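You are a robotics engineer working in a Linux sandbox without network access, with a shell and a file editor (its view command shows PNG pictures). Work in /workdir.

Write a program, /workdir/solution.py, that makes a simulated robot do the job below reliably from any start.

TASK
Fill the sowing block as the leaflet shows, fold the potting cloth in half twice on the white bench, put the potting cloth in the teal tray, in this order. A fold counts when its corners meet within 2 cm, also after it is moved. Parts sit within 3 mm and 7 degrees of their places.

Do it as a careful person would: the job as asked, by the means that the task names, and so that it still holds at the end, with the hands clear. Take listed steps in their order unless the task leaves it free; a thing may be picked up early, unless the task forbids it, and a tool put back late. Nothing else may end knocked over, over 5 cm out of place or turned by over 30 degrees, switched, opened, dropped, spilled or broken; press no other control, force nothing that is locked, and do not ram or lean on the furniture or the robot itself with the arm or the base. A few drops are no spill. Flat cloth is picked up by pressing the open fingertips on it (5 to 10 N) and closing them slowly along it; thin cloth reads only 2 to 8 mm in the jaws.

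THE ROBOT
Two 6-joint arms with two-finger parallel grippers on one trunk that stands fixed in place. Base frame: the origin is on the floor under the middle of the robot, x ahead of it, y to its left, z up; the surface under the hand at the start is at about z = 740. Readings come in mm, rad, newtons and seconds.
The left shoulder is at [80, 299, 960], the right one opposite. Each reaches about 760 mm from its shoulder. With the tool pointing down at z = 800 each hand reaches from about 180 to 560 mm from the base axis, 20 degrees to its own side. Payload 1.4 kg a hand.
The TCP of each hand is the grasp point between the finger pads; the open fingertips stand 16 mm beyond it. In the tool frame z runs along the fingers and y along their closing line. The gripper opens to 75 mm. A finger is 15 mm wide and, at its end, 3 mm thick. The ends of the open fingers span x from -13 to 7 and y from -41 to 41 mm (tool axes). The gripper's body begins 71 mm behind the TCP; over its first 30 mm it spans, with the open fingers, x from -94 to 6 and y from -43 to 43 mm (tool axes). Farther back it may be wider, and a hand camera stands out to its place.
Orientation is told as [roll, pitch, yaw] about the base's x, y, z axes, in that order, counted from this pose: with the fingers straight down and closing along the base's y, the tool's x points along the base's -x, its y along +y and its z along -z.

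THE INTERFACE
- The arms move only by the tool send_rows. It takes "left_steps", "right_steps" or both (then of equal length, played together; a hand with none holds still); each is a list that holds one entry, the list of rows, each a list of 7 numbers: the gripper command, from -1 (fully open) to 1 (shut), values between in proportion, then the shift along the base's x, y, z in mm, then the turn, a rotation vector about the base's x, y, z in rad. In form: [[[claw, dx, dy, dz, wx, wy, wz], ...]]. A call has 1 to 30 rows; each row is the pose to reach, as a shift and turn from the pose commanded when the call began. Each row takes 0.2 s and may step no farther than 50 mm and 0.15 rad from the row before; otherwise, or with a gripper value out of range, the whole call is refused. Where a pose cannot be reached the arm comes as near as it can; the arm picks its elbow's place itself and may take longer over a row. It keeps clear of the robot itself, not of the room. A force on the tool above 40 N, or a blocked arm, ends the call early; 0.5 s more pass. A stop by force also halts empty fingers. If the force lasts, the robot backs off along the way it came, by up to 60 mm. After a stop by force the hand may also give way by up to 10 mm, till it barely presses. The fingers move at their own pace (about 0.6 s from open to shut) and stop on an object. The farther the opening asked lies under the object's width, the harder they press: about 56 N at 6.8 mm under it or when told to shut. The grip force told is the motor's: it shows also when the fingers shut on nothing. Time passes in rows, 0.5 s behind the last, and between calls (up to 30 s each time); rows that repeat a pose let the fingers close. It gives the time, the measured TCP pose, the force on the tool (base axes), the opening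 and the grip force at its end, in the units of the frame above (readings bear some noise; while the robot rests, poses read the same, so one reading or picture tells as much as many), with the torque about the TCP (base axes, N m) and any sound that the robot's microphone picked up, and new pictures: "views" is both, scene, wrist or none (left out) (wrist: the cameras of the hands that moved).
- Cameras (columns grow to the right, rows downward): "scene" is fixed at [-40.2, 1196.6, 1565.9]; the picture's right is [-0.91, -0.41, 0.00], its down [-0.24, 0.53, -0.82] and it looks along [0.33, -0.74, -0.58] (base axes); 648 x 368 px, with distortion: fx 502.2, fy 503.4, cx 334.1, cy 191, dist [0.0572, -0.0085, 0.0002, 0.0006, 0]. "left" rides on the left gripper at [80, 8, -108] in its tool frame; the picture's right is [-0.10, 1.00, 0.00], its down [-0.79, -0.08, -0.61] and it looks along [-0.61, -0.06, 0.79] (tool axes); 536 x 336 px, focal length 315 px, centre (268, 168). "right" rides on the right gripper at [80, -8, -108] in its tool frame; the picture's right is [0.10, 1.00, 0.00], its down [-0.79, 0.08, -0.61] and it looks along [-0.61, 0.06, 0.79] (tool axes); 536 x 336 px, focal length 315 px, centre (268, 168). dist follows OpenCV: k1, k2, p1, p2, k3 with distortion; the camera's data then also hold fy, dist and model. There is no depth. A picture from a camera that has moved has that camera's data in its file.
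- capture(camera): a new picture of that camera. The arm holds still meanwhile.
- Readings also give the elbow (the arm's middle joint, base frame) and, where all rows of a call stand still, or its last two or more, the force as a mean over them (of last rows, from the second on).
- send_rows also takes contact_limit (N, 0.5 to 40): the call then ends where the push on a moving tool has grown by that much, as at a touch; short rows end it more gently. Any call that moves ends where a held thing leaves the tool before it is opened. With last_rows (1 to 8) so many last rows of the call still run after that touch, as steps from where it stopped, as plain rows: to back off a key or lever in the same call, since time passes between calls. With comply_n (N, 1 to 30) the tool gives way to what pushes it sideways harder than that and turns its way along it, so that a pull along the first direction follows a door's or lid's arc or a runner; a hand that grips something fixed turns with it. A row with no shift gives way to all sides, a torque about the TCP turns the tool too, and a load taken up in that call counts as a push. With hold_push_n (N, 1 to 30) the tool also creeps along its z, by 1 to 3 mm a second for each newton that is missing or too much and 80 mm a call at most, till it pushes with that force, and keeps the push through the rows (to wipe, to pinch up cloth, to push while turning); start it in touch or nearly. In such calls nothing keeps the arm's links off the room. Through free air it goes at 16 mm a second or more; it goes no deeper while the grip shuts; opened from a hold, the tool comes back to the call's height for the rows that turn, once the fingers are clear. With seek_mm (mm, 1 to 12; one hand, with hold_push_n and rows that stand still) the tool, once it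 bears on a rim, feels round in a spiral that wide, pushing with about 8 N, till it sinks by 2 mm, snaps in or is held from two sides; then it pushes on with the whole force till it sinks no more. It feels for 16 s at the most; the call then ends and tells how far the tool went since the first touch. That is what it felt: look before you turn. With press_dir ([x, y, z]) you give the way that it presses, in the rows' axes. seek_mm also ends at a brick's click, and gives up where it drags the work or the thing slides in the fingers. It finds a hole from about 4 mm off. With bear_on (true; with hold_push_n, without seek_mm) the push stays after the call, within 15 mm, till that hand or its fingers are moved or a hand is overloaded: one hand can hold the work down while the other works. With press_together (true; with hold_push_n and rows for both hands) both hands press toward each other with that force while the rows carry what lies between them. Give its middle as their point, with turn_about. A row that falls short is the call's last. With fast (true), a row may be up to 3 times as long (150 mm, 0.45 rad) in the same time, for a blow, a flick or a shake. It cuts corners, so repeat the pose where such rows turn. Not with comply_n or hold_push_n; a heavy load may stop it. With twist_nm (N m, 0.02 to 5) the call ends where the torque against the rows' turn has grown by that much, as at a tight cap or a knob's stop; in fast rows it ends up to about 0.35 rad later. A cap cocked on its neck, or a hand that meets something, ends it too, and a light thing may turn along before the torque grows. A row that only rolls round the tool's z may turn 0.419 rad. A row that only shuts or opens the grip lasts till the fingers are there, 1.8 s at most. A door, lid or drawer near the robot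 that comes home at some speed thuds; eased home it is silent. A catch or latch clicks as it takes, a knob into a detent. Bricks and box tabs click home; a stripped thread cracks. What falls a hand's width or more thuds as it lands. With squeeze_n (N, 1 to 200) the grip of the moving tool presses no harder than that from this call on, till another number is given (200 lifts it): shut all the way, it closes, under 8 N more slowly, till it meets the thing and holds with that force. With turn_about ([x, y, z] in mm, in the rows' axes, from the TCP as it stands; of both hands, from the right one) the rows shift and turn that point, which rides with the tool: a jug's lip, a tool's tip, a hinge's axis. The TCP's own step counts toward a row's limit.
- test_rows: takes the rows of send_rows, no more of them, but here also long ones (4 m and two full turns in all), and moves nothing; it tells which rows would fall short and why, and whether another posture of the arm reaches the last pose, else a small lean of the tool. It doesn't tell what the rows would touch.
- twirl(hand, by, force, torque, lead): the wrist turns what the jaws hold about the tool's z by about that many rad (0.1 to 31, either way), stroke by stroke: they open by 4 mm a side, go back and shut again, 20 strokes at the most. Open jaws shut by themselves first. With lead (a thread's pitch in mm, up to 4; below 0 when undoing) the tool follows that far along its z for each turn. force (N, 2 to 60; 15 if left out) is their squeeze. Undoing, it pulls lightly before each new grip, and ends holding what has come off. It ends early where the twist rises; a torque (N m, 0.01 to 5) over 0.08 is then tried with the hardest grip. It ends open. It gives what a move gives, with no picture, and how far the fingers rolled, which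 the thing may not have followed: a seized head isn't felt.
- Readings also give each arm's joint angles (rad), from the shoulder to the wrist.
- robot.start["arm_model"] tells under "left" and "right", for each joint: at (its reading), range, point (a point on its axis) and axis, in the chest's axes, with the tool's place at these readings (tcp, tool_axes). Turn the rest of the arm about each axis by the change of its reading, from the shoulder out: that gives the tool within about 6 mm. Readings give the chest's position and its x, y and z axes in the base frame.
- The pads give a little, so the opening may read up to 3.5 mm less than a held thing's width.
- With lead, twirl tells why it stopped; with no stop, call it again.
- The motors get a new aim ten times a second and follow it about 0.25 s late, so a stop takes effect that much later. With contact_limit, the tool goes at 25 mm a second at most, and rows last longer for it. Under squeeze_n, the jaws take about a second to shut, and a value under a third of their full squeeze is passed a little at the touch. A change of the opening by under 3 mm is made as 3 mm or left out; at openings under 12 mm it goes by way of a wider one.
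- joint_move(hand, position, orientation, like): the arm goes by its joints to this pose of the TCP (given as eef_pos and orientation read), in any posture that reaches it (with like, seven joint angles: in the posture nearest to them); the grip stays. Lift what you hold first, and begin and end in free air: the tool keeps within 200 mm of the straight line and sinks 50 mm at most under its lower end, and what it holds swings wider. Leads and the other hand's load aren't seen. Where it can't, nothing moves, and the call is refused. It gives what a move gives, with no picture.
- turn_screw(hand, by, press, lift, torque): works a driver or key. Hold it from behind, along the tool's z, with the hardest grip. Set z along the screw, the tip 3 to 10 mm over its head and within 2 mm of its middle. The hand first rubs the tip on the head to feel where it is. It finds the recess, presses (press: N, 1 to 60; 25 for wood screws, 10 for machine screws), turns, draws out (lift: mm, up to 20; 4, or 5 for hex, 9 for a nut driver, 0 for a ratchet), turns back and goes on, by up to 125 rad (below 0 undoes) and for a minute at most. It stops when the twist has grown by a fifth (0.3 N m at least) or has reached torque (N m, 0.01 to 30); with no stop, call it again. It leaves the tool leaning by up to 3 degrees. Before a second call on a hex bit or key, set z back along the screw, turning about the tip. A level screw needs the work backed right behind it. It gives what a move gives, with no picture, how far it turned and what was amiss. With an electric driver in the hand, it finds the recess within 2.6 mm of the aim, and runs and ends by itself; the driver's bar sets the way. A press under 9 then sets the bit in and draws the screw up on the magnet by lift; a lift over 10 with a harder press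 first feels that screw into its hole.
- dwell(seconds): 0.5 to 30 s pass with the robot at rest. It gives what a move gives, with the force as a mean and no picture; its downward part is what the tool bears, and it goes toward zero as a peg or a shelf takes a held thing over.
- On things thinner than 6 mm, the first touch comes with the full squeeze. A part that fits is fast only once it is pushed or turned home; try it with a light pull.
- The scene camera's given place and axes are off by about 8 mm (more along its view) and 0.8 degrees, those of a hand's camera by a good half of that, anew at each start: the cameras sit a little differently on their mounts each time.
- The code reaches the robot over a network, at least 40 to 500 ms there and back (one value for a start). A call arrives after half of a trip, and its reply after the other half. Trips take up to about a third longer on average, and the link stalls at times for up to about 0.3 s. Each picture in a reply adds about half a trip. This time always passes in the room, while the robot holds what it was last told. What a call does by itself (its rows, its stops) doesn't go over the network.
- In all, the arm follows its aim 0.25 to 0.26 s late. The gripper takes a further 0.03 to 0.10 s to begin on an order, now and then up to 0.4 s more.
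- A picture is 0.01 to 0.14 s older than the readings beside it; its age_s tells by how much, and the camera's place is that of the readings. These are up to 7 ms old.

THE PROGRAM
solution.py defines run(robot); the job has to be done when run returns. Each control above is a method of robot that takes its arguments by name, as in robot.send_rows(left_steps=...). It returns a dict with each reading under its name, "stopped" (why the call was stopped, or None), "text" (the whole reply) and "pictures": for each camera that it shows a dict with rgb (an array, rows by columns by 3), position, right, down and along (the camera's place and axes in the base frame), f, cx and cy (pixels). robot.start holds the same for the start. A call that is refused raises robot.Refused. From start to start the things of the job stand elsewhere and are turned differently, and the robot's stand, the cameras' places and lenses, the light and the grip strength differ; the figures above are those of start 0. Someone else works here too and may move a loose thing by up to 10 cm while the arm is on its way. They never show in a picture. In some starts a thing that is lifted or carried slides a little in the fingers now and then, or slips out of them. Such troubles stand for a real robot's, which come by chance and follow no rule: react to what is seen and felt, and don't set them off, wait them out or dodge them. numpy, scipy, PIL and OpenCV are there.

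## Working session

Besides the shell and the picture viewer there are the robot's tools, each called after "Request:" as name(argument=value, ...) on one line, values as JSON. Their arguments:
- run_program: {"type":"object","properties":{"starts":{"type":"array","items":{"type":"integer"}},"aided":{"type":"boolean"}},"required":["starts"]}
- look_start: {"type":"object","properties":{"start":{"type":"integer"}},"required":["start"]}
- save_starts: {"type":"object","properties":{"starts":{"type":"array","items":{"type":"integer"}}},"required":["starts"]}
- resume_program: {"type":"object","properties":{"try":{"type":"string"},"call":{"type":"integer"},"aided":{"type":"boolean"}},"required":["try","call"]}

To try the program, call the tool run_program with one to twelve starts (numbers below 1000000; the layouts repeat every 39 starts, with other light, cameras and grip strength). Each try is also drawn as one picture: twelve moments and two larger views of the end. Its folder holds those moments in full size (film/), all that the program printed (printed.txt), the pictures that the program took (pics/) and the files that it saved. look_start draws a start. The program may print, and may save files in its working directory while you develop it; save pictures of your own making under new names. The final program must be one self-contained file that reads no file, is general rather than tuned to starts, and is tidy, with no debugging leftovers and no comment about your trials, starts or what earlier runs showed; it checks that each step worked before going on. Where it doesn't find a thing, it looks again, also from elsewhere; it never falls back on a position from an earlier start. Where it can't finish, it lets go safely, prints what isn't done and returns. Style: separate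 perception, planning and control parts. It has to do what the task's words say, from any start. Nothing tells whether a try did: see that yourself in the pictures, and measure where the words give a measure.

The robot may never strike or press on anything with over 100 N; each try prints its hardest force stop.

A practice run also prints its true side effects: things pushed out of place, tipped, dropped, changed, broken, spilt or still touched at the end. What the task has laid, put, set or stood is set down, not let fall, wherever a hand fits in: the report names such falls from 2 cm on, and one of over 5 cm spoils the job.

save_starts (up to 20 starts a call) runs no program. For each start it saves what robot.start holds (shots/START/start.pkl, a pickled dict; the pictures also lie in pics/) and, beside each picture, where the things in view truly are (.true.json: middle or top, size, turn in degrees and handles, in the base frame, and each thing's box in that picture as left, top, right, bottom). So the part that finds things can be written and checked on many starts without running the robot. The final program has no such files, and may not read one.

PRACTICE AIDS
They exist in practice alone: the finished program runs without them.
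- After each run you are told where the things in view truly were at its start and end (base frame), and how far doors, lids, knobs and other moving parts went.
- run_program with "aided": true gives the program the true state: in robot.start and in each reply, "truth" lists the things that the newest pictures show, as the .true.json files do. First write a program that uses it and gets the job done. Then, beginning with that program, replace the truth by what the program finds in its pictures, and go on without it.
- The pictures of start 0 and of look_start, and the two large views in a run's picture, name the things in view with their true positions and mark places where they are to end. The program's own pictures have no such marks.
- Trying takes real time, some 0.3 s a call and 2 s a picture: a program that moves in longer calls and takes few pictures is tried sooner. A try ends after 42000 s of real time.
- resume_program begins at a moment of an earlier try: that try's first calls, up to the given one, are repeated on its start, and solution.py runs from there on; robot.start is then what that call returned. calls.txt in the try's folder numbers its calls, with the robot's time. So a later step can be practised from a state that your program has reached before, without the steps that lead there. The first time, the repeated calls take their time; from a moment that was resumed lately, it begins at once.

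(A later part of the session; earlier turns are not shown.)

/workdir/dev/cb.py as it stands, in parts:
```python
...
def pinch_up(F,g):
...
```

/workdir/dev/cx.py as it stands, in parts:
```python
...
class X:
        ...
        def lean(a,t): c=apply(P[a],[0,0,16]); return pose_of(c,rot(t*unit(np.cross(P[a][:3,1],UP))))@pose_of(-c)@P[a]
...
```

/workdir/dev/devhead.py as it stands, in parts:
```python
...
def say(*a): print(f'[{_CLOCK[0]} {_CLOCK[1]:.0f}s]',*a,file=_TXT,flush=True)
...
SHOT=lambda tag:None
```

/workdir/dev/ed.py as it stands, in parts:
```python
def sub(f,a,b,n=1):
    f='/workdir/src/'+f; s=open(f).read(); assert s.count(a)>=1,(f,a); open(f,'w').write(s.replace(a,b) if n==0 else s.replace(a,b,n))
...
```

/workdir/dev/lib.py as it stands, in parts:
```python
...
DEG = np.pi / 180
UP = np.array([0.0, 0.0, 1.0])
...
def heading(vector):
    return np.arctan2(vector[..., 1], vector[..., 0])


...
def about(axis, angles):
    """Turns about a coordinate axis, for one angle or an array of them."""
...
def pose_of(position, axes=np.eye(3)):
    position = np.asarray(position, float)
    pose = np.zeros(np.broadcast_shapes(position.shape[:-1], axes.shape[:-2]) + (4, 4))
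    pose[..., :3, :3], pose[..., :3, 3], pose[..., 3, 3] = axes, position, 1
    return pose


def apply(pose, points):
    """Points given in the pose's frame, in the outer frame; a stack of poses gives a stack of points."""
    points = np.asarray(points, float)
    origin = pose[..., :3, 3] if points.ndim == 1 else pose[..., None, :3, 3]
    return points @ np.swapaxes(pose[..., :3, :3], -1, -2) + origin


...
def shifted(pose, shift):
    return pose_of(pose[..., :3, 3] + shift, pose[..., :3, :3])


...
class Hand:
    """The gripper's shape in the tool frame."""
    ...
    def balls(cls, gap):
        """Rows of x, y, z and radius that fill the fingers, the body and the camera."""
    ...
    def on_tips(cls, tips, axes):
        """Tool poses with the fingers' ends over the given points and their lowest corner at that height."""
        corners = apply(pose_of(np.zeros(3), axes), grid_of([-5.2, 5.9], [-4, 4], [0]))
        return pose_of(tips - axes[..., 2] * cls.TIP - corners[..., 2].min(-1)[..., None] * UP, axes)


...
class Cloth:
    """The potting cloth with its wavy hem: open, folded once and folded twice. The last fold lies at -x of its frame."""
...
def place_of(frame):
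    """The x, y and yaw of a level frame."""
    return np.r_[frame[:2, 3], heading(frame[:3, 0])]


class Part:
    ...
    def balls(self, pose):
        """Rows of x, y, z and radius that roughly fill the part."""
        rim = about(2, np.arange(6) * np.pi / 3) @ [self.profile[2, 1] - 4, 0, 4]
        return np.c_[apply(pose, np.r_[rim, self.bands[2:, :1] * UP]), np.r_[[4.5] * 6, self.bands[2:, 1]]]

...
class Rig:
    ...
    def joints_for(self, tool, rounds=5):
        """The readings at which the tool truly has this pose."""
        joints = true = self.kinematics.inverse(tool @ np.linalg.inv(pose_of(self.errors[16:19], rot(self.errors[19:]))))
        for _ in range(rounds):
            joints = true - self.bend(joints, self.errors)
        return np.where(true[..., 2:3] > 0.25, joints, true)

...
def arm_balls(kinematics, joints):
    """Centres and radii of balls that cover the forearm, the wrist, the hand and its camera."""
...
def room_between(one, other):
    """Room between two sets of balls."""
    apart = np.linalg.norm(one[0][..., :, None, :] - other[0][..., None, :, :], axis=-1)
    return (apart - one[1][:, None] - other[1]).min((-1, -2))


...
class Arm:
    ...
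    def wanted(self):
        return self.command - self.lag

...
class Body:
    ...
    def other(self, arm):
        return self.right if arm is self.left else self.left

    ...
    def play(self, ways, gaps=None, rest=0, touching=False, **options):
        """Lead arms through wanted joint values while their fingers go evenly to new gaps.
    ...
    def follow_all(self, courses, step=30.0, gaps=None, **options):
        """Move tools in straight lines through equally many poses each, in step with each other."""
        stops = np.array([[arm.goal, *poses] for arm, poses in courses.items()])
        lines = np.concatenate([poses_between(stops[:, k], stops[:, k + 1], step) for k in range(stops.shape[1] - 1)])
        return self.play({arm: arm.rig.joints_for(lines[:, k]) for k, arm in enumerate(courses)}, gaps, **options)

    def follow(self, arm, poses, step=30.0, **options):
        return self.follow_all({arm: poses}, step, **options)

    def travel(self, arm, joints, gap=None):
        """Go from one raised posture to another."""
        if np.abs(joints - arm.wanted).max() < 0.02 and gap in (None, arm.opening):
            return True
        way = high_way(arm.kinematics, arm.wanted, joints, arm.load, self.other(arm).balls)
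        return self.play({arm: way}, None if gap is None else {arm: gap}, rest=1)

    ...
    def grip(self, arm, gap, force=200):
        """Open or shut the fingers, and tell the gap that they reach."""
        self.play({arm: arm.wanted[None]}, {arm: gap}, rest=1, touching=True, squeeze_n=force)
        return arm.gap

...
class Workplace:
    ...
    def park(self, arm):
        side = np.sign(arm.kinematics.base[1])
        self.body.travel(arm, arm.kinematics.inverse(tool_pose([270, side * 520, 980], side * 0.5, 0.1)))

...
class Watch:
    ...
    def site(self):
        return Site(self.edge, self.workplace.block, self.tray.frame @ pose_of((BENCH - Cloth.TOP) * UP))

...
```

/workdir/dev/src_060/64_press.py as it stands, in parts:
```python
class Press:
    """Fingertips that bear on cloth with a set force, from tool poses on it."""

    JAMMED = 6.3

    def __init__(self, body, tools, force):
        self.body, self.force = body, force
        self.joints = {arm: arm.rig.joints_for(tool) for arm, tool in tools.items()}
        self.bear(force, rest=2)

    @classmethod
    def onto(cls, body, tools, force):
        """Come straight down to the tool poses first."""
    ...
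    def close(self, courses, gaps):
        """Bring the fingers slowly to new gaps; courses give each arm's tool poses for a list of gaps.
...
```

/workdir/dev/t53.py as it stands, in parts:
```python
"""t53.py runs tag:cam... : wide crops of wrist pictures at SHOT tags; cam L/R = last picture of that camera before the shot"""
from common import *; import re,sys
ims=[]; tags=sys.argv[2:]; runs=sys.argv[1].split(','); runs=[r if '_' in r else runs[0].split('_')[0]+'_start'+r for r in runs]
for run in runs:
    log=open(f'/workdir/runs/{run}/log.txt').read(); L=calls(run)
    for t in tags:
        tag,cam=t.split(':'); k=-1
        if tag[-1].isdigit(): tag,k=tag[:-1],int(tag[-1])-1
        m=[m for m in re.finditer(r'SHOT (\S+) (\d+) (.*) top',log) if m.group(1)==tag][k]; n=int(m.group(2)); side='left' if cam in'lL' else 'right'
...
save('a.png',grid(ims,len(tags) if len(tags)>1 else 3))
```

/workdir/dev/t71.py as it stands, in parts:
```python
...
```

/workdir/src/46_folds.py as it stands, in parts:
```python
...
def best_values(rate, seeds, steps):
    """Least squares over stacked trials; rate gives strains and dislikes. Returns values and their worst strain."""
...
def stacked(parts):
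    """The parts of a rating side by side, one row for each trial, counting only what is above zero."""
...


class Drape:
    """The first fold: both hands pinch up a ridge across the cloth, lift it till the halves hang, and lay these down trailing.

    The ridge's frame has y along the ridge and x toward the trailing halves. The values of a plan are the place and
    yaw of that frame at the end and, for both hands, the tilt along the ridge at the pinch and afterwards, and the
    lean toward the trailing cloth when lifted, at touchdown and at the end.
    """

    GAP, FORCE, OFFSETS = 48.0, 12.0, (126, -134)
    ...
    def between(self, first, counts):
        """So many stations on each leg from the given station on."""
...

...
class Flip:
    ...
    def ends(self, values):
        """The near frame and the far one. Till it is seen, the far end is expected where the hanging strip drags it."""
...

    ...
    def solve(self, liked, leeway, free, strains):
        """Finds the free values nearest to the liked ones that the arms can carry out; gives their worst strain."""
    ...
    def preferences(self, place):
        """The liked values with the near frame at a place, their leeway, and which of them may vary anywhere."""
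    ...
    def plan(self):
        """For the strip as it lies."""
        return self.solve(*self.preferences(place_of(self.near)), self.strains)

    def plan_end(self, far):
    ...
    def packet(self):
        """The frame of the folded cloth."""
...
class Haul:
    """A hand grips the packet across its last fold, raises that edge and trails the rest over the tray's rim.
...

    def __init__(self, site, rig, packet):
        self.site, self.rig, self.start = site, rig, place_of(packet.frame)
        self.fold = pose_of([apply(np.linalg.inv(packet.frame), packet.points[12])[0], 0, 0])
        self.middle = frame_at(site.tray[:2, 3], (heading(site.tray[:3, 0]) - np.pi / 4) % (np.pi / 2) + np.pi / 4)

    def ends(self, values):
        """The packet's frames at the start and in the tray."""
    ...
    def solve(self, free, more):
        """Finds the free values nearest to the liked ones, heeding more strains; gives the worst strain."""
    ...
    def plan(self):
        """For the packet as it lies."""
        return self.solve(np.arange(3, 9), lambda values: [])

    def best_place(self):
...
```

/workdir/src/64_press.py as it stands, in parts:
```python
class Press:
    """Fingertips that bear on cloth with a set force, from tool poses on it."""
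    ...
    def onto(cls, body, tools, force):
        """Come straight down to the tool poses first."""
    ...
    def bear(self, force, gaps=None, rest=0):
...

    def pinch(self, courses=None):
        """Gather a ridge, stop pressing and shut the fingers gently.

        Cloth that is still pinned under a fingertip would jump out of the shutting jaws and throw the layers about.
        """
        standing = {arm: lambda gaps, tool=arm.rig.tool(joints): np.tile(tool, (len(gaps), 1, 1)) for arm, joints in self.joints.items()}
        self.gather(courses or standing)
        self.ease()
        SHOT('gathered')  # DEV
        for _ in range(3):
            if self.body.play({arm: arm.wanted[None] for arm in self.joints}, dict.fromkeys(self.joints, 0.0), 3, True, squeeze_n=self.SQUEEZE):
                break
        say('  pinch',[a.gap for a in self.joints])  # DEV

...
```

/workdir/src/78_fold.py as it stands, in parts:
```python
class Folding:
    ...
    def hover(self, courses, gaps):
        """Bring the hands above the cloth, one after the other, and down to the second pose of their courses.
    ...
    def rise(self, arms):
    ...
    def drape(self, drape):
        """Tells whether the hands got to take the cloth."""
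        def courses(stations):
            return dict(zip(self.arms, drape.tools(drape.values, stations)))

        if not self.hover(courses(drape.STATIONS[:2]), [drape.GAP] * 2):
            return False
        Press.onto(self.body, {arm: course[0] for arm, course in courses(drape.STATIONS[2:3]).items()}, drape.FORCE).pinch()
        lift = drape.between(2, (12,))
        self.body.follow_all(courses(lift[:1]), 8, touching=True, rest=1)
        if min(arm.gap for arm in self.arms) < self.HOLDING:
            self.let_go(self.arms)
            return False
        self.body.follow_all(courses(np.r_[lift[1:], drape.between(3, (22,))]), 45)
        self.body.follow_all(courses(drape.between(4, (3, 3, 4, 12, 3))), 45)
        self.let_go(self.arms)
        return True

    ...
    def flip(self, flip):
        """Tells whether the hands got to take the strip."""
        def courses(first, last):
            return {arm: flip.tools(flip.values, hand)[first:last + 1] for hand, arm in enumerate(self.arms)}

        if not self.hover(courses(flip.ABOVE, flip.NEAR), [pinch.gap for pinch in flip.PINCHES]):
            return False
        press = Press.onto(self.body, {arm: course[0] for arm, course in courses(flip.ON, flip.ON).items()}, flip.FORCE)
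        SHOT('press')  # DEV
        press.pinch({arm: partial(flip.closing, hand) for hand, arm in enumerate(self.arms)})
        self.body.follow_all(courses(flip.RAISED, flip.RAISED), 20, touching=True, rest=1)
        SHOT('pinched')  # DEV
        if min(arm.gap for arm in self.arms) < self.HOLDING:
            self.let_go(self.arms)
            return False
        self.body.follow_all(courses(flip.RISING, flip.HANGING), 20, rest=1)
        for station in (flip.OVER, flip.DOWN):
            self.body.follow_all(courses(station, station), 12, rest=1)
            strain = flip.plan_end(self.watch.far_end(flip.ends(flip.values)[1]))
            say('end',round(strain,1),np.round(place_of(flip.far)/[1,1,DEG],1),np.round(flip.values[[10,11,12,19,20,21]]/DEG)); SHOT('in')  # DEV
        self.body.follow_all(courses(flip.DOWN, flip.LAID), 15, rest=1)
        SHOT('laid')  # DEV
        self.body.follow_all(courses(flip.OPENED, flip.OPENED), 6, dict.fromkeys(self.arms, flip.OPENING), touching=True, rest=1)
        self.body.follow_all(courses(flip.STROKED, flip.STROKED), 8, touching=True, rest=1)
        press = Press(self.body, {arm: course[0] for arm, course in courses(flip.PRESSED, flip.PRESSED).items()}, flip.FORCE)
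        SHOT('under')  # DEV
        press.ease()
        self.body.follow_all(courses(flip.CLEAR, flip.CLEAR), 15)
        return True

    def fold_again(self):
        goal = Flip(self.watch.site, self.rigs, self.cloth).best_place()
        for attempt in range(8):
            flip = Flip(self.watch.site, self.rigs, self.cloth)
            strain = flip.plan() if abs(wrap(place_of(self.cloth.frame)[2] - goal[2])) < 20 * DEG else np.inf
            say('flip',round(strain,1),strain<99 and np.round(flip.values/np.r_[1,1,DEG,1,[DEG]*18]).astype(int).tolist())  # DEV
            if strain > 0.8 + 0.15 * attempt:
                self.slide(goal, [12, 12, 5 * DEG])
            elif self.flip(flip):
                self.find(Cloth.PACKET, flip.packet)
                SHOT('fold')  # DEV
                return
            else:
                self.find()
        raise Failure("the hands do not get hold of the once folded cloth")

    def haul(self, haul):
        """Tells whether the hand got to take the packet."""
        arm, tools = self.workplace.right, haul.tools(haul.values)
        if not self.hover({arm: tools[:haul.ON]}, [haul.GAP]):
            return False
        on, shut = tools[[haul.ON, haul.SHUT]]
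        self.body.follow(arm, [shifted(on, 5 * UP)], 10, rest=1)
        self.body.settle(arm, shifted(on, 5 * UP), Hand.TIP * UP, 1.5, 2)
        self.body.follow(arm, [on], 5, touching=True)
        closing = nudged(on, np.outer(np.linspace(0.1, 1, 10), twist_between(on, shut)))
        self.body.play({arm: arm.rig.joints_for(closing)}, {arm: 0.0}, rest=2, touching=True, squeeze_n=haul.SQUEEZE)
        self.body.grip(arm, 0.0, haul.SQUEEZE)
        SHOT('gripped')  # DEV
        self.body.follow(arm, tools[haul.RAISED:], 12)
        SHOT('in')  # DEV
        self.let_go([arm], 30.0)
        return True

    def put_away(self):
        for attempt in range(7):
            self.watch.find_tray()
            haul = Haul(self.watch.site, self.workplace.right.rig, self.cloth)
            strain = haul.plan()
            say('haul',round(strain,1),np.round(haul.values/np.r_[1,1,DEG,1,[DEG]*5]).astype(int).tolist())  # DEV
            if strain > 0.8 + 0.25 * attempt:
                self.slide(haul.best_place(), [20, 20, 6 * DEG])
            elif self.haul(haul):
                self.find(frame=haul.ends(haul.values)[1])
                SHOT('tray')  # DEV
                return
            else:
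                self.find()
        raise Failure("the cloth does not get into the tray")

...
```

View /workdir/view/a.png

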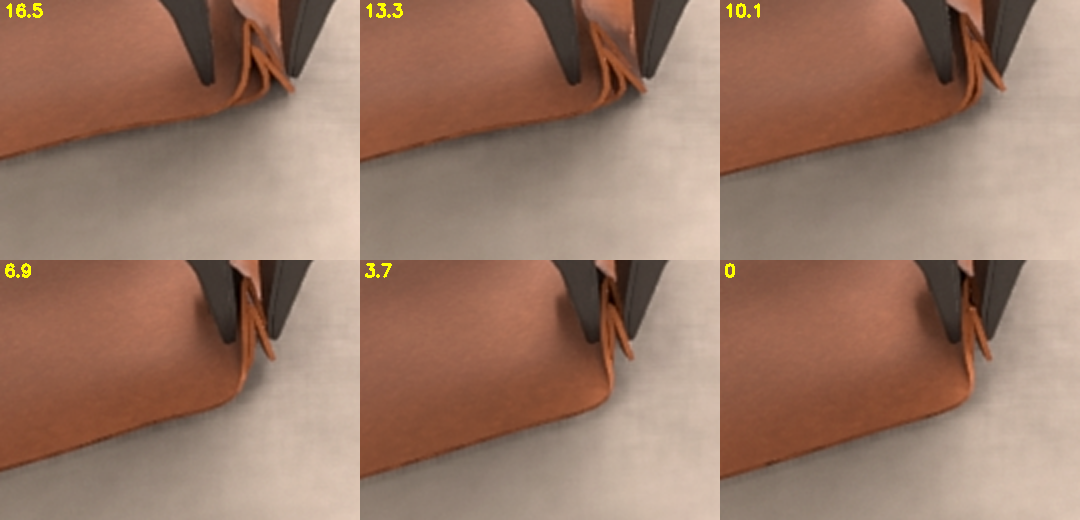

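```bash
cd /workdir/dev; python3 t71.py 063 133,13,16,55,172,23; grep -E "SHOT (pinched|in|laid|under|fold)|far end|\] end" ../runs/063_start133/log.txt | sed -n 2,11p | cut -c1-130; python3 t53.py 063_start133,13,55 pinched:l laid:l
```

```text
133 pre -7,-1/-6,5,-2 | pin -5,0/5,6,-17 | in 1,-8/-62,-95,-103 | in 1,-9/-99,-68,-66 | lai 1,-9/-18,6,17 | und 1,-10/-12,8,3
13 pre -5,-4/-7,3,-2 | pin -6,-4/4,5,-21 | in -5,-4/-54,-113,-102 | in -6,-4/-96,-69,-66 | lai -5,-3/-89,-35,-17 | und -6,-3/-11,3,10
16 pre -6,-1/-6,4,-2 | pin -6,0/4,8,-28 | in -6,-1/-5,10,-28 | in -6,-1/-7,9,-28 | lai -6,-1/-9,7,-28 | und -6,-1/-13,-1,10
55 pre -5,0/-6,5,-2 | pin -5,1/5,5,-21 | in -6,1/-60,-93,-97 | in -6,1/-89,-43,-64 | lai -6,1/-50,5,-22 | und -5,1/-8,4,3
172 pre -6,1/-6,5,-2 | pin -5,1/5,5,-18 | in -5,1/-88,-124,-120 | in -5,1/-113,-76,-70 | lai -6,0/-123,-54,-6 | und -6,0/-7,8,3
23 pre -7,-1/-6,3,-2 | pin -6,-2/1,2,-6 | in -5,-2/-55,-126,-124 | in -5,-2/-108,-102,-66 | lai -5,-2/-120,-101,0 | und -5,-2/-3,2,15
[126 256s] SHOT pinched 124 359,-72,15 634,-124,1 639,-124,3 354,-78,32 top 40 g 12.0 3.0
[132 266s]   far end [  6.   1.  -2.  -1.  -0.  -2.   0.   1.   2.   2. -12. -11.  26.  27.  28.]
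[132 266s] end 0.3 [448.5 -70.2  -1.2] [  7. -22.  32.   1. -30.  16.]
[136 269s] SHOT in 134 247,-164,15 452,-73,1 451,-65,1 309,-69,118 top 122 g 11.8 3.0
[141 277s]   far end [ 1.  0. -2.  0.  0. -6. -4. -4. -4. nan -3. -2. -2. -2. -2.]
[141 277s] end 0.3 [451.3 -64.7  -2.2] [  7. -22.  32.   1. -30.  16.]
[145 280s] SHOT in 143 281,-142,15 452,-73,1 451,-64,1 380,-74,81 top 85 g 11.8 3.0
[150 285s] SHOT laid 148 399,-63,42 452,-73,1 451,-64,1 417,-69,25 top 42 g 11.8 3.0
[157 294s] SHOT under 155 427,-53,16 453,-73,1 452,-63,1 439,-61,13 top 31 g 29.5 29.5
[171 324s] SHOT fold 171 426,-52,16 452,-72,1 451,-63,1 438,-60,13 top 31 g 29.5 0.0
```

View /workdir/view/a.png

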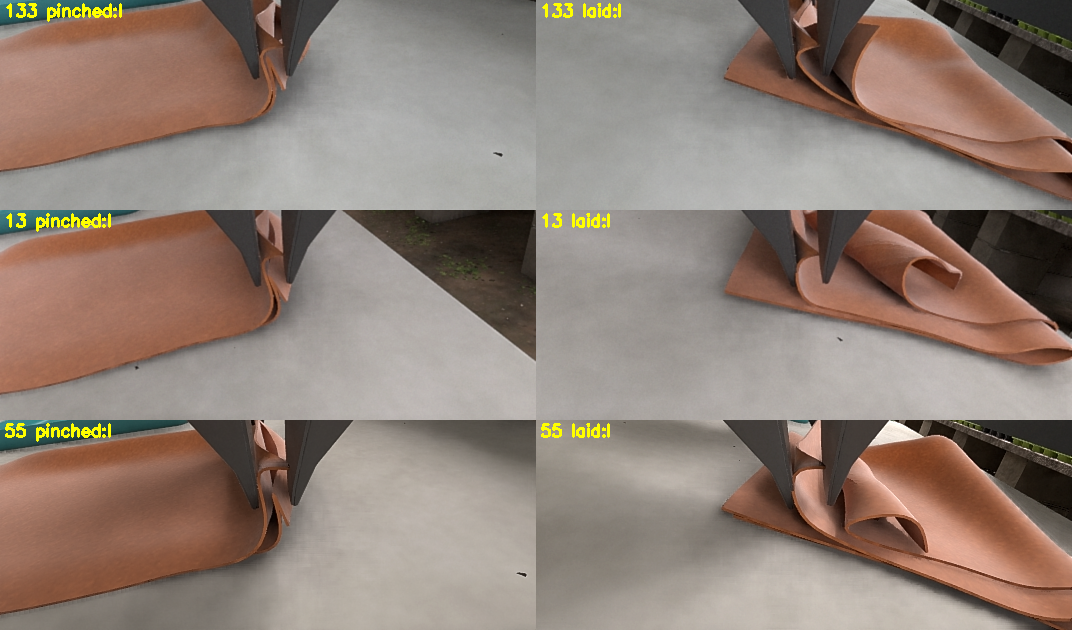

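```bash
cd /workdir/dev; sed -n 1,135p ../src/40_plan.py; grep -n "def park" -A14 ../src/70_survey.py; sed -n 40,66p ../src/10_things.py
```

```text
# ======================================================================================================
# Planning: reach, clearance, ways and viewpoints
# ======================================================================================================

CARRY_HEIGHT = 850.0


def reachable(kinematics, joints):
    return ((joints > kinematics.LIMITS[:, 0]) & (joints < kinematics.LIMITS[:, 1])).all(-1)


def segment_distance(points, start, end):
    span = end - start
    share = np.clip(((points - start) * span).sum(-1) / (span * span).sum(-1), 0, 1)
    return np.linalg.norm(points - start - span * share[..., None], axis=-1)


def body_clearance(kinematics, joints, gap=45.0):
    """Room between the hand and the robot's trunk and the arm's own links."""
    fingers = [[x, side * (gap / 2 + y), z, radius] for side in (1, -1)
               for x, y, z, radius in ((0, 0, 10, 6), (0, 4, -18, 6), (-5, 12, -55, 11), (-9, 8, -80, 15), (-79, 8, -77, 15))]
    balls = np.array([*fingers, [90, 0, -122, 22], [45, 0, -122, 8], [-44, 0, -115, 36]])
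    centres = apply(kinematics.forward(joints), balls[:, :3])
    chain = kinematics.chain(joints)[..., None, :]
    trunk = np.linalg.norm(np.maximum(np.abs(centres - TRUNK_MIDDLE) - TRUNK_HALF, 0), axis=-1)
    foot = segment_distance(centres, kinematics.base - 100 * UP, kinematics.base) - 38
    upper = segment_distance(centres, chain[..., 0, :, :], chain[..., 1, :, :]) - 42
    fore = segment_distance(centres, chain[..., 1, :, :], chain[..., 2, :, :]) - 38
    return (np.minimum.reduce([trunk, foot, upper, fore]) - balls[:, 3]).min(-1)


def arm_balls(kinematics, joints):
    """Centres and radii of balls that cover the forearm, the wrist, the hand and its camera."""
    hand = np.array([[-44, 0, -126, 48], [-79, 30, -85, 22], [-79, -30, -85, 22], [-9, 55, -80, 18], [-9, -55, -80, 18],
                     [90, 0, -122, 22], [45, 0, -122, 10], [-20, 0, -35, 32]])
    chain = kinematics.chain(joints)
    wrist = pose_of(chain[..., 3, :], about(2, joints[..., 0]) @ about(1, joints[..., 1:4].sum(-1)))
    forearm = chain[..., 2:3, :] + np.array([[0], [0.25], [0.5], [0.75], [1]]) * (chain[..., 1:2, :] - chain[..., 2:3, :])
    centres = np.concatenate([apply(kinematics.forward(joints), hand[:, :3]), apply(wrist, [[-55, 0, -10]]), forearm], -2)
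    return centres, np.r_[hand[:, 3], 43, 57, 45, 50, 58, 62]


def room_between(one, other):
    """Room between two sets of balls."""
    apart = np.linalg.norm(one[0][..., :, None, :] - other[0][..., None, :, :], axis=-1)
    return (apart - one[1][:, None] - other[1]).min((-1, -2))


def joint_way(kinematics, start, end, step=40.0):
    """Evenly spaced joint values after start up to end, in steps that one row can take."""
    poses = kinematics.forward(np.linspace(start, end, 13))
    shift = np.linalg.norm(np.diff(poses[:, :3, 3], axis=0), axis=1).max()
    turn = np.linalg.norm(rotvec(poses[1:, :3, :3] @ np.swapaxes(poses[:-1, :3, :3], 1, 2)), axis=1).max()
    return np.linspace(start, end, int(12 * max(shift / step, turn / 0.125)) + 2)[1:]


class Lookouts:
    """Postures of an arm from which its camera looks down on the bench from a safe height."""

    def __init__(self, rig):
        self.rig, kinematics = rig, rig.kinematics
        side = np.sign(kinematics.base[1])
        table = grid_of(np.arange(220, 541, 53), side * np.arange(-40, 641, 68), (895, 940, 985, 1030),
                        np.arange(-120, 121, 20) * DEG, np.arange(-22, 45, 11) * DEG)
        joints = kinematics.inverse(tool_pose(table[:, :3], table[:, 3], table[:, 4]))
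        joints = joints[reachable(kinematics, joints) & (joints[:, 2] > 0.5)]
        self.joints = joints[body_clearance(kinematics, joints) > 35]

    def sight(self, points, gap, postures=None, load=(), steep=0.55):
        """For each posture and point: 1 if seen from close by, less from afar or at a slant, 0 if hidden."""
        lens, cameras = self.rig.lens, self.rig.tool(self.joints if postures is None else postures) @ self.rig.mount
        seen = sample(lens.free_of(self.rig.mount, [*Hand.hulls(gap), *load], 18), lens.project(cameras, points))
        rays = cameras[:, None, :3, 3] - points
        distance = np.linalg.norm(rays, axis=2)
        behind_trunk = (points[:, 0] + rays[..., 0] * (860 - points[:, 2]) / rays[..., 2]) < 178
        for hull in load:
            seen *= apply(cameras @ np.linalg.inv(self.rig.mount), hull)[..., 2:].min(1) > CARRY_HEIGHT - 6
        return seen * ~behind_trunk * soft(distance, 800, 330) * soft(rays[..., 2] / distance, 0.3, steep)

    def covering(self, points, gap, count, taken=(), load=(), steep=0.55):
        """Postures that together show the points best, each unlike the others and those taken before."""
        sight, need, chosen = self.sight(points, gap, load=load, steep=steep), np.ones(len(points)), list(taken)
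        for _ in range(count):
            novelty = np.ones(len(sight))
            for joints in chosen:
                novelty *= 1 - 0.7 * np.exp(-((self.joints - joints)**2).sum(1))
            best = (sight @ need * novelty).argmax()
            need *= 1 - 0.65 * sight[best]
            chosen.append(self.joints[best])
        return chosen[len(taken):]

    def near(self, points, gap, joints, load=()):
        """The given posture if it shows the points well, or else a similar one that does."""
        postures = np.r_[[joints], self.joints]
        apart = np.linalg.norm((postures - joints) * [2, 1.5, 1, 1, 1.5, 0.7], axis=1)
        rating = self.sight(points, gap, postures, load).mean(1) - 0.2 * apart - 0.15 * (apart > 0)
        return postures[rating.argmax()]

    def spread(self, points, gap, count, taken):
        """Postures that show nearly all of the points and lie far apart in the joints."""
        sight = self.sight(points, gap).mean(1)
        pool, chosen = self.joints[sight > 0.72 * sight.max()], list(taken)
        for _ in range(count):
            apart = np.linalg.norm((pool[:, None] - np.array(chosen)) * [1.5, 1.5, 1, 1, 1.5, 0.7], axis=2)
            chosen.append(pool[apart.min(1).argmax()])
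        return chosen[len(taken):]


def shortest_tour(start, stops):
    stops, tour = list(stops), [start]
    while stops:
        tour.append(stops.pop(int(np.argmin([np.abs(stop - tour[-1]).max() for stop in stops]))))
    return tour[1:]


def high_way(kinematics, start, end, load=(), other=None):
    """Joint values from one raised posture to another, bowed to keep hand and load up and off the other arm's balls."""
    way, balls = joint_way(kinematics, start, end), np.array([*Hand.balls(40), *([*point, 0] for hull in load for point in hull)])
    bow = np.sin(np.linspace(0, np.pi, len(way) + 1)[1:, None])
    best = (-np.inf, way)
    for aside, back, out in itertools.product((0, 0.15, 0.35), (0, 0.1, 0.2, 0.35), (0, 0.25, 0.5)):
        trial = way + bow * [aside * np.sign(kinematics.base[1]), -back, 0, -out, 0, 0]
        height = (apply(kinematics.forward(trial), balls[:, :3])[..., 2] - balls[:, 3]).min(1)
        room = min(height.min() - min(CARRY_HEIGHT, height[0], height[-1]) + 2, body_clearance(kinematics, trial).min() - 20, 0)
        if other is not None:
            apart = room_between(arm_balls(kinematics, trial), other)
            room = min(room, apart.min() - min(30, apart[0], apart[-1]) + 2)
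        if room > best[0]:
            best = (room, trial)
        if room == 0:
            break
    stops = np.r_[[start], best[1]]
    return np.concatenate([joint_way(kinematics, a, b, 48) for a, b in zip(stops, stops[1:])])
17:    def park(self, arm):
18-        side = np.sign(arm.kinematics.base[1])
19-        self.body.travel(arm, arm.kinematics.inverse(tool_pose([270, side * 520, 980], side * 0.5, 0.1)))
20-
21-    def look_from(self, arm, joints, gap=0.0):
22-        self.body.travel(arm, joints, None if arm.load else gap)
23-        return self.body.look(arm)
24-
25-    def fit_mounts(self):
26-        for arm, view in zip(self.body.arms, self.first_views):
27-            others = iter(self.lookouts[arm].covering(np.array([[400, arm.kinematics.base[1], BENCH]]), Hand.OPEN, 3))
28-            while not arm.rig.fit_mount(view):
29-                joints = next(others, None)
30-                if joints is None:
31-                    raise Failure(f"the {arm.side} camera does not show its fingers")
        return joined(line_points(a, b, 2.5) for finger in corners for a, b in zip(finger, finger[1:]))

    @classmethod
    def hulls(cls, gap):
        """Convex pieces that together cover what the hand's own camera sees of it."""
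        tip = [[6, 0, 16], [6, 2.4, 16], [-5.2, 0, 16], [-17.2, 0, 2.9], [6, 7.2, -11.3], [6, 0, -11.3], [-27, 0, -12]]
        root = [[6, 7.2, -11.3], [6, 0, -11.3], [-27, 0, -12], [6.4, 23, -50], [6.4, 24, -70], [6, 0, -70], [-65, 0, -70]]
        plate = grid_of([8, -30], [-70, 70], [-63, -75])
        return [(np.array(piece) + [0, gap / 2, 0]) * [1, side, 1] for piece in (tip, root) for side in (1, -1)] + [plate]

    @classmethod
    def balls(cls, gap):
        """Rows of x, y, z and radius that fill the fingers, the body and the camera."""
        rows = []
        for z in (14.5, 9, 2, -6, -15, -25, -36, -48, -58):
            back = np.interp(z, [-47, -33, -14, 4, 16], [-88, -58, -38, -19, -7])
            radius = np.interp(z, [-50, -11, 16], [23, 7.2, 2.6]) / 2
            for x in np.linspace(back + radius, 6 - radius, int((6 - back) / (4 + radius)) + 1):
                rows += [[x, side * (gap / 2 + radius), z, radius] for side in (1, -1)]
        rows += [[x, y, -77, 15] for x in (-82, -57, -32, -7) for y in (-42, -14, 14, 42)]
        rows += [[x, 0, -122, 9] for x in (0, 18, 36, 54, 72)]
        return np.array(rows + [[90, 0, -122, 24], [-44, 0, -115, 36], [-44, 0, -185, 70]])

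    @classmethod
    def on_tips(cls, tips, axes):
        """Tool poses with the fingers' ends over the given points and their lowest corner at that height."""
        corners = apply(pose_of(np.zeros(3), axes), grid_of([-5.2, 5.9], [-4, 4], [0]))
```

```bash
cd /workdir/dev; cp src_060/46_folds.py src_060/78_fold.py src_060/64_press.py ../src/; python3 - <<'E'
from ed import *
sub('64_press.py','    JAMMED = 6.3\n','    NARROW, SQUEEZE, JAMMED = 18.0, 7.0, 6.3\n')
between('64_press.py','    def pinch(self, courses=None):',None,'''    def pinch_up(self, courses=None):
        """Push up a ridge between the fingers, stop pressing and shut them gently.

        Cloth that is still pinned under a fingertip would jump out of the shutting jaws and throw up a wrinkle.
        """
        standing = {arm: lambda gaps, tool=arm.rig.tool(joints): np.tile(tool, (len(gaps), 1, 1)) for arm, joints in self.joints.items()}
        self.close(courses or standing, dict.fromkeys(self.joints, self.NARROW))
        self.ease()
        for _ in range(3):
            if self.body.play({arm: arm.wanted[None] for arm in self.joints}, dict.fromkeys(self.joints, 0.0), 3, True, squeeze_n=self.SQUEEZE):
                break
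        say('  pinch',[a.gap for a in self.joints])  # DEV

    def pinch(self, arm, course):
        """Shut the fingers on the cloth and stop pressing. Jaws that a crosswise piece of it holds apart let go of that and shut again."""
        self.close({arm: course}, {arm: 0.0})
        for _ in range(3):
            say('  pinch',arm.side[0],arm.gap)  # DEV
            if arm.gap < self.JAMMED:
                break
            for gap in (24.0, 0.0):
                self.close({arm: course}, {arm: gap})
        self.ease()

    def ease(self):
        """Stop pressing, and stay over the spot where friction has held the fingertips."""
        for arm, joints in self.joints.items():
            tool = arm.rig.tool(joints)
            self.joints[arm] = arm.rig.joints_for(shifted(tool, (apply(arm.pose, Hand.TIP * UP) - apply(tool, Hand.TIP * UP)) * [1, 1, 0]))
        self.bear(0.0)
''')
sub('78_fold.py','drape.FORCE).pinch()','drape.FORCE).pinch_up()')
sub('46_folds.py','''class Drape:''','''class Hold:
    """A hand's fingertips bear on the cloth while the other hand grips it, so that the grip cannot draw in a single layer.

    The values of a plan are the x and y in a frame on the cloth, and the hand's yaw, tilt and lean.
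    """

    GAP, FORCE = 8.0, 14.0
    ABOVE, NEAR, ON = range(3)

    def __init__(self, site, rig, frame, other, other_tools):
        self.site, self.rig, self.frame = site, rig, frame
        self.balls = Hand.balls(50)[:-1]
        self.other = arm_balls(other.kinematics, other.joints_for(other_tools)), (apply(other_tools, self.balls[:, :3]), self.balls[:, 3])

    def tools(self, values):
        tips = apply(self.frame @ pose_of(values[..., :3] * [1, 1, 0]), np.outer([110, 45, 0], UP))
        axes = about(2, values[..., 2]) @ about(0, values[..., 4]) @ about(1, np.pi - values[..., 3])
        return Hand.on_tips(tips, np.repeat(axes[..., None, :, :], 3, -3))

    def strains(self, values):
        tools = self.tools(values)
        strains, joints = self.site.strains(self.rig, tools, self.GAP)
        own = arm_balls(self.rig.kinematics, joints), (apply(tools, self.balls[::2, :3]), self.balls[::2, 3])
        arms, hands = (room_between((centres[:, :, None], radii), other) for (centres, radii), other in zip(own, self.other))
        return stacked([strains, (20 - arms) / 6, (12 - hands) / 4])

    def plan(self, leeway):
        """Finds values within some leeway of the frame's origin that the arm can carry out; gives their worst strain."""
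        liked = np.r_[0, 0, heading(self.frame[:3, 3] - self.rig.kinematics.base), 0, 0]
        leeway = np.r_[leeway, np.array([60, 30, 25]) * DEG]
        seeds = liked + leeway * np.array([[0, 0, 0, 0.7, 0], [0, 0, 1, 0.5, 0], [0, 0, -1, 0.5, 0]])
        self.values, strain = best_values(lambda values: (self.strains(values), (values - liked) / leeway), seeds, leeway)
        return strain


class Drape:''')
sub('46_folds.py','''        """For the strip as it lies."""
        return self.solve(*self.preferences(place_of(self.near)), self.strains)
''','''        """For the strip as it lies, with the right hand's hold on its open side during the left one's pinch."""
        strain = self.solve(*self.preferences(place_of(self.near)), self.strains)
        self.hold = Hold(self.site, self.rigs[1], self.near @ pose_of([210, -24, 2]), self.rigs[0], self.tools(self.values, 0)[:self.RAISED])
        return max(strain, self.hold.plan([40, 2]))
''')
sub('46_folds.py','''        """For the packet as it lies."""
        return self.solve(np.arange(3, 9), lambda values: [])
''','''        """For the packet as it lies, with the other hand's hold on its corners during the grip."""
        strain = self.solve(np.arange(3, 9), lambda values: [])
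        corners = self.ends(self.values)[0] @ pose_of([*Cloth.PACKET.half - 32, 6])
        self.hold = Hold(self.site, self.helper, corners, self.rig, self.tools(self.values)[:self.RAISED])
        return max(strain, self.hold.plan([6, 4]))
''')
sub('46_folds.py','''    def __init__(self, site, rig, packet):
        self.site, self.rig, self.start = site, rig, place_of(packet.frame)''','''    def __init__(self, site, rigs, packet):
        self.site, (self.helper, self.rig), self.start = site, rigs, place_of(packet.frame)''')
sub('78_fold.py','Haul(self.watch.site, self.workplace.right.rig, self.cloth)','Haul(self.watch.site, self.rigs, self.cloth)')
between('78_fold.py','        if not self.hover(courses(flip.ABOVE, flip.NEAR)','        self.body.follow_all(courses(flip.RAISED','''        (left, right), (first, second), hold = self.arms, courses(flip.ABOVE, flip.ON).values(), flip.hold.tools(flip.hold.values)
        if not self.hover({left: first, right: hold}, [flip.PINCHES[0].gap, Hold.GAP]):
            return False
        holding = Press.onto(self.body, {right: hold[Hold.ON]}, Hold.FORCE)
        press = Press.onto(self.body, {left: first[flip.ON]}, flip.FORCE)
        SHOT('press')  # DEV
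        if MODE[0]=='G': press.pinch_up({left: partial(flip.closing, 0)}); self.body.grip(left,0.0); say('  pinch l',left.gap)  # DEV
        else:  # DEV
          press.pinch(left, partial(flip.closing, 0))
        holding.ease()
        self.rise([right])
        self.body.travel(right, right.rig.joints_for(second[flip.ABOVE]), flip.PINCHES[1].gap)
        self.body.follow(right, second[[flip.NEAR]], 20, rest=1)
        Press.onto(self.body, {right: second[flip.ON]}, flip.FORCE).pinch(right, partial(flip.closing, 1))
''')
between('78_fold.py','        arm, tools = self.workplace.right, haul.tools(haul.values)','        on, shut =','''        (helper, arm), tools, hold = self.arms, haul.tools(haul.values), haul.hold.tools(haul.hold.values)
        if not self.hover({helper: hold, arm: tools}, [Hold.GAP, haul.GAP]):
            return False
        holding = Press.onto(self.body, {helper: hold[Hold.ON]}, Hold.FORCE)
        SHOT('held')  # DEV
''')
sub('78_fold.py','''        SHOT('gripped')  # DEV
''','''        holding.ease()
        self.rise([helper])
        self.workplace.park(helper)
        SHOT('gripped')  # DEV
''')
sub('78_fold.py',"np.r_[1,1,DEG,1,[DEG]*5]).astype(int).tolist())","np.r_[1,1,DEG,1,[DEG]*5]).astype(int).tolist(),np.round(haul.hold.values/[1,1,DEG,DEG,DEG]))")
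sub('78_fold.py',"np.r_[1,1,DEG,1,[DEG]*18]).astype(int).tolist())","np.r_[1,1,DEG,1,[DEG]*18]).astype(int).tolist(),strain<99 and np.round(flip.hold.values/[1,1,DEG,DEG,DEG]))")
E
echo "MODE=['H']" >> devhead.py; echo "" > devrun.py; ./build.sh; ./dry.sh 16 11 12 13 2 23 | cut -c1-330
```

```text
16 [ 497. -458. -101.] D0.2(310 -73 1) |flip inf False False |s1:0.1 |F0.3(320 -80 -2) [-4. -0. 24. 12. 4.] |haul 9.4 [359 -167 -2 13 11 -20 15 30 13] [ -0. 0. -50. 22. -0.] |s1:0.4 |haul 0.1 [527 -195 80 2 3 14 19 40 25] [ 0. 0. -41. 35. -4.] |229
11 [ 582. -432. -78.] D0.1(308 -34 1) |flip inf False False |s1:0.1 |F0.3(331 11 0) [-9. -0. 31. 23. 3.] |haul 10.0 [387 -74 0 25 0 -38 60 40 0] [ 0. 0. -40. 11. 0.] |s1:0.1 |haul 0.1 [523 -184 108 0 -3 30 41 40 21] [ 0. 0. -44. 34. -3.] |225
12 [ 624. -404. -89.] D0.2(321 -39 2) |flip inf False False |s1:1.2 |F0.4(359 24 -3) [-8. -0. 24. 28. 6.] |haul 9.5 [399 -63 -3 28 1 -40 67 41 11] [ 0. 0. -39. 13. 0.] |s1:0.0 |haul 0.2 [655 -147 81 0 -5 26 35 40 25] [ -0. -0. -25. 50. -11.] |232
13 [ 611. -352. -95.] D7.9(317 -30 0) |s0:0.0 |D0.1(319 -29 1) |flip inf False False |s1:1.3 |F0.3(355 33 -2) [-1. -0. 45. 32. 2.] |haul 10.5 [397 -53 -2 26 1 -41 66 41 39] [ -0. 0. -38. 10. -0.] |s1:0.7 |haul 0.1 [596 -85 92 3 3 22 29 40 26] [ -0. -0. -33. 31. -1.] |254
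2 [ 562. -343. -69.] D0.6(319 -30 1) |flip inf False False |s1:1.3 |F0.3(352 39 -3) [-3. -0. 26. 29. 4.] |haul 11.3 [399 -49 -3 24 -1 -43 53 41 11] [ 0. 0. -37. 10. 0.] |s1:0.2 |haul 0.1 [480 -103 110 0 -3 25 34 40 22] [ 0. 0. -47. 16. -0.] |226
23 [ 640. -447. -96.] D8.1(319 -54 1) |s1:0.0 |D0.1(319 -28 1) |flip inf False False |s1:1.3 |F0.4(361 20 -3) [-7. -0. 27. 29. 5.] |haul 10.3 [399 -67 -3 29 -6 -38 77 42 60] [ -0. 0. -39. 13. -0.] |s1:0.1 |haul 0.3 [672 -195 79 1 -2 27 38 40 24] [ 0. 0. -33. 62. -7.] |248
```

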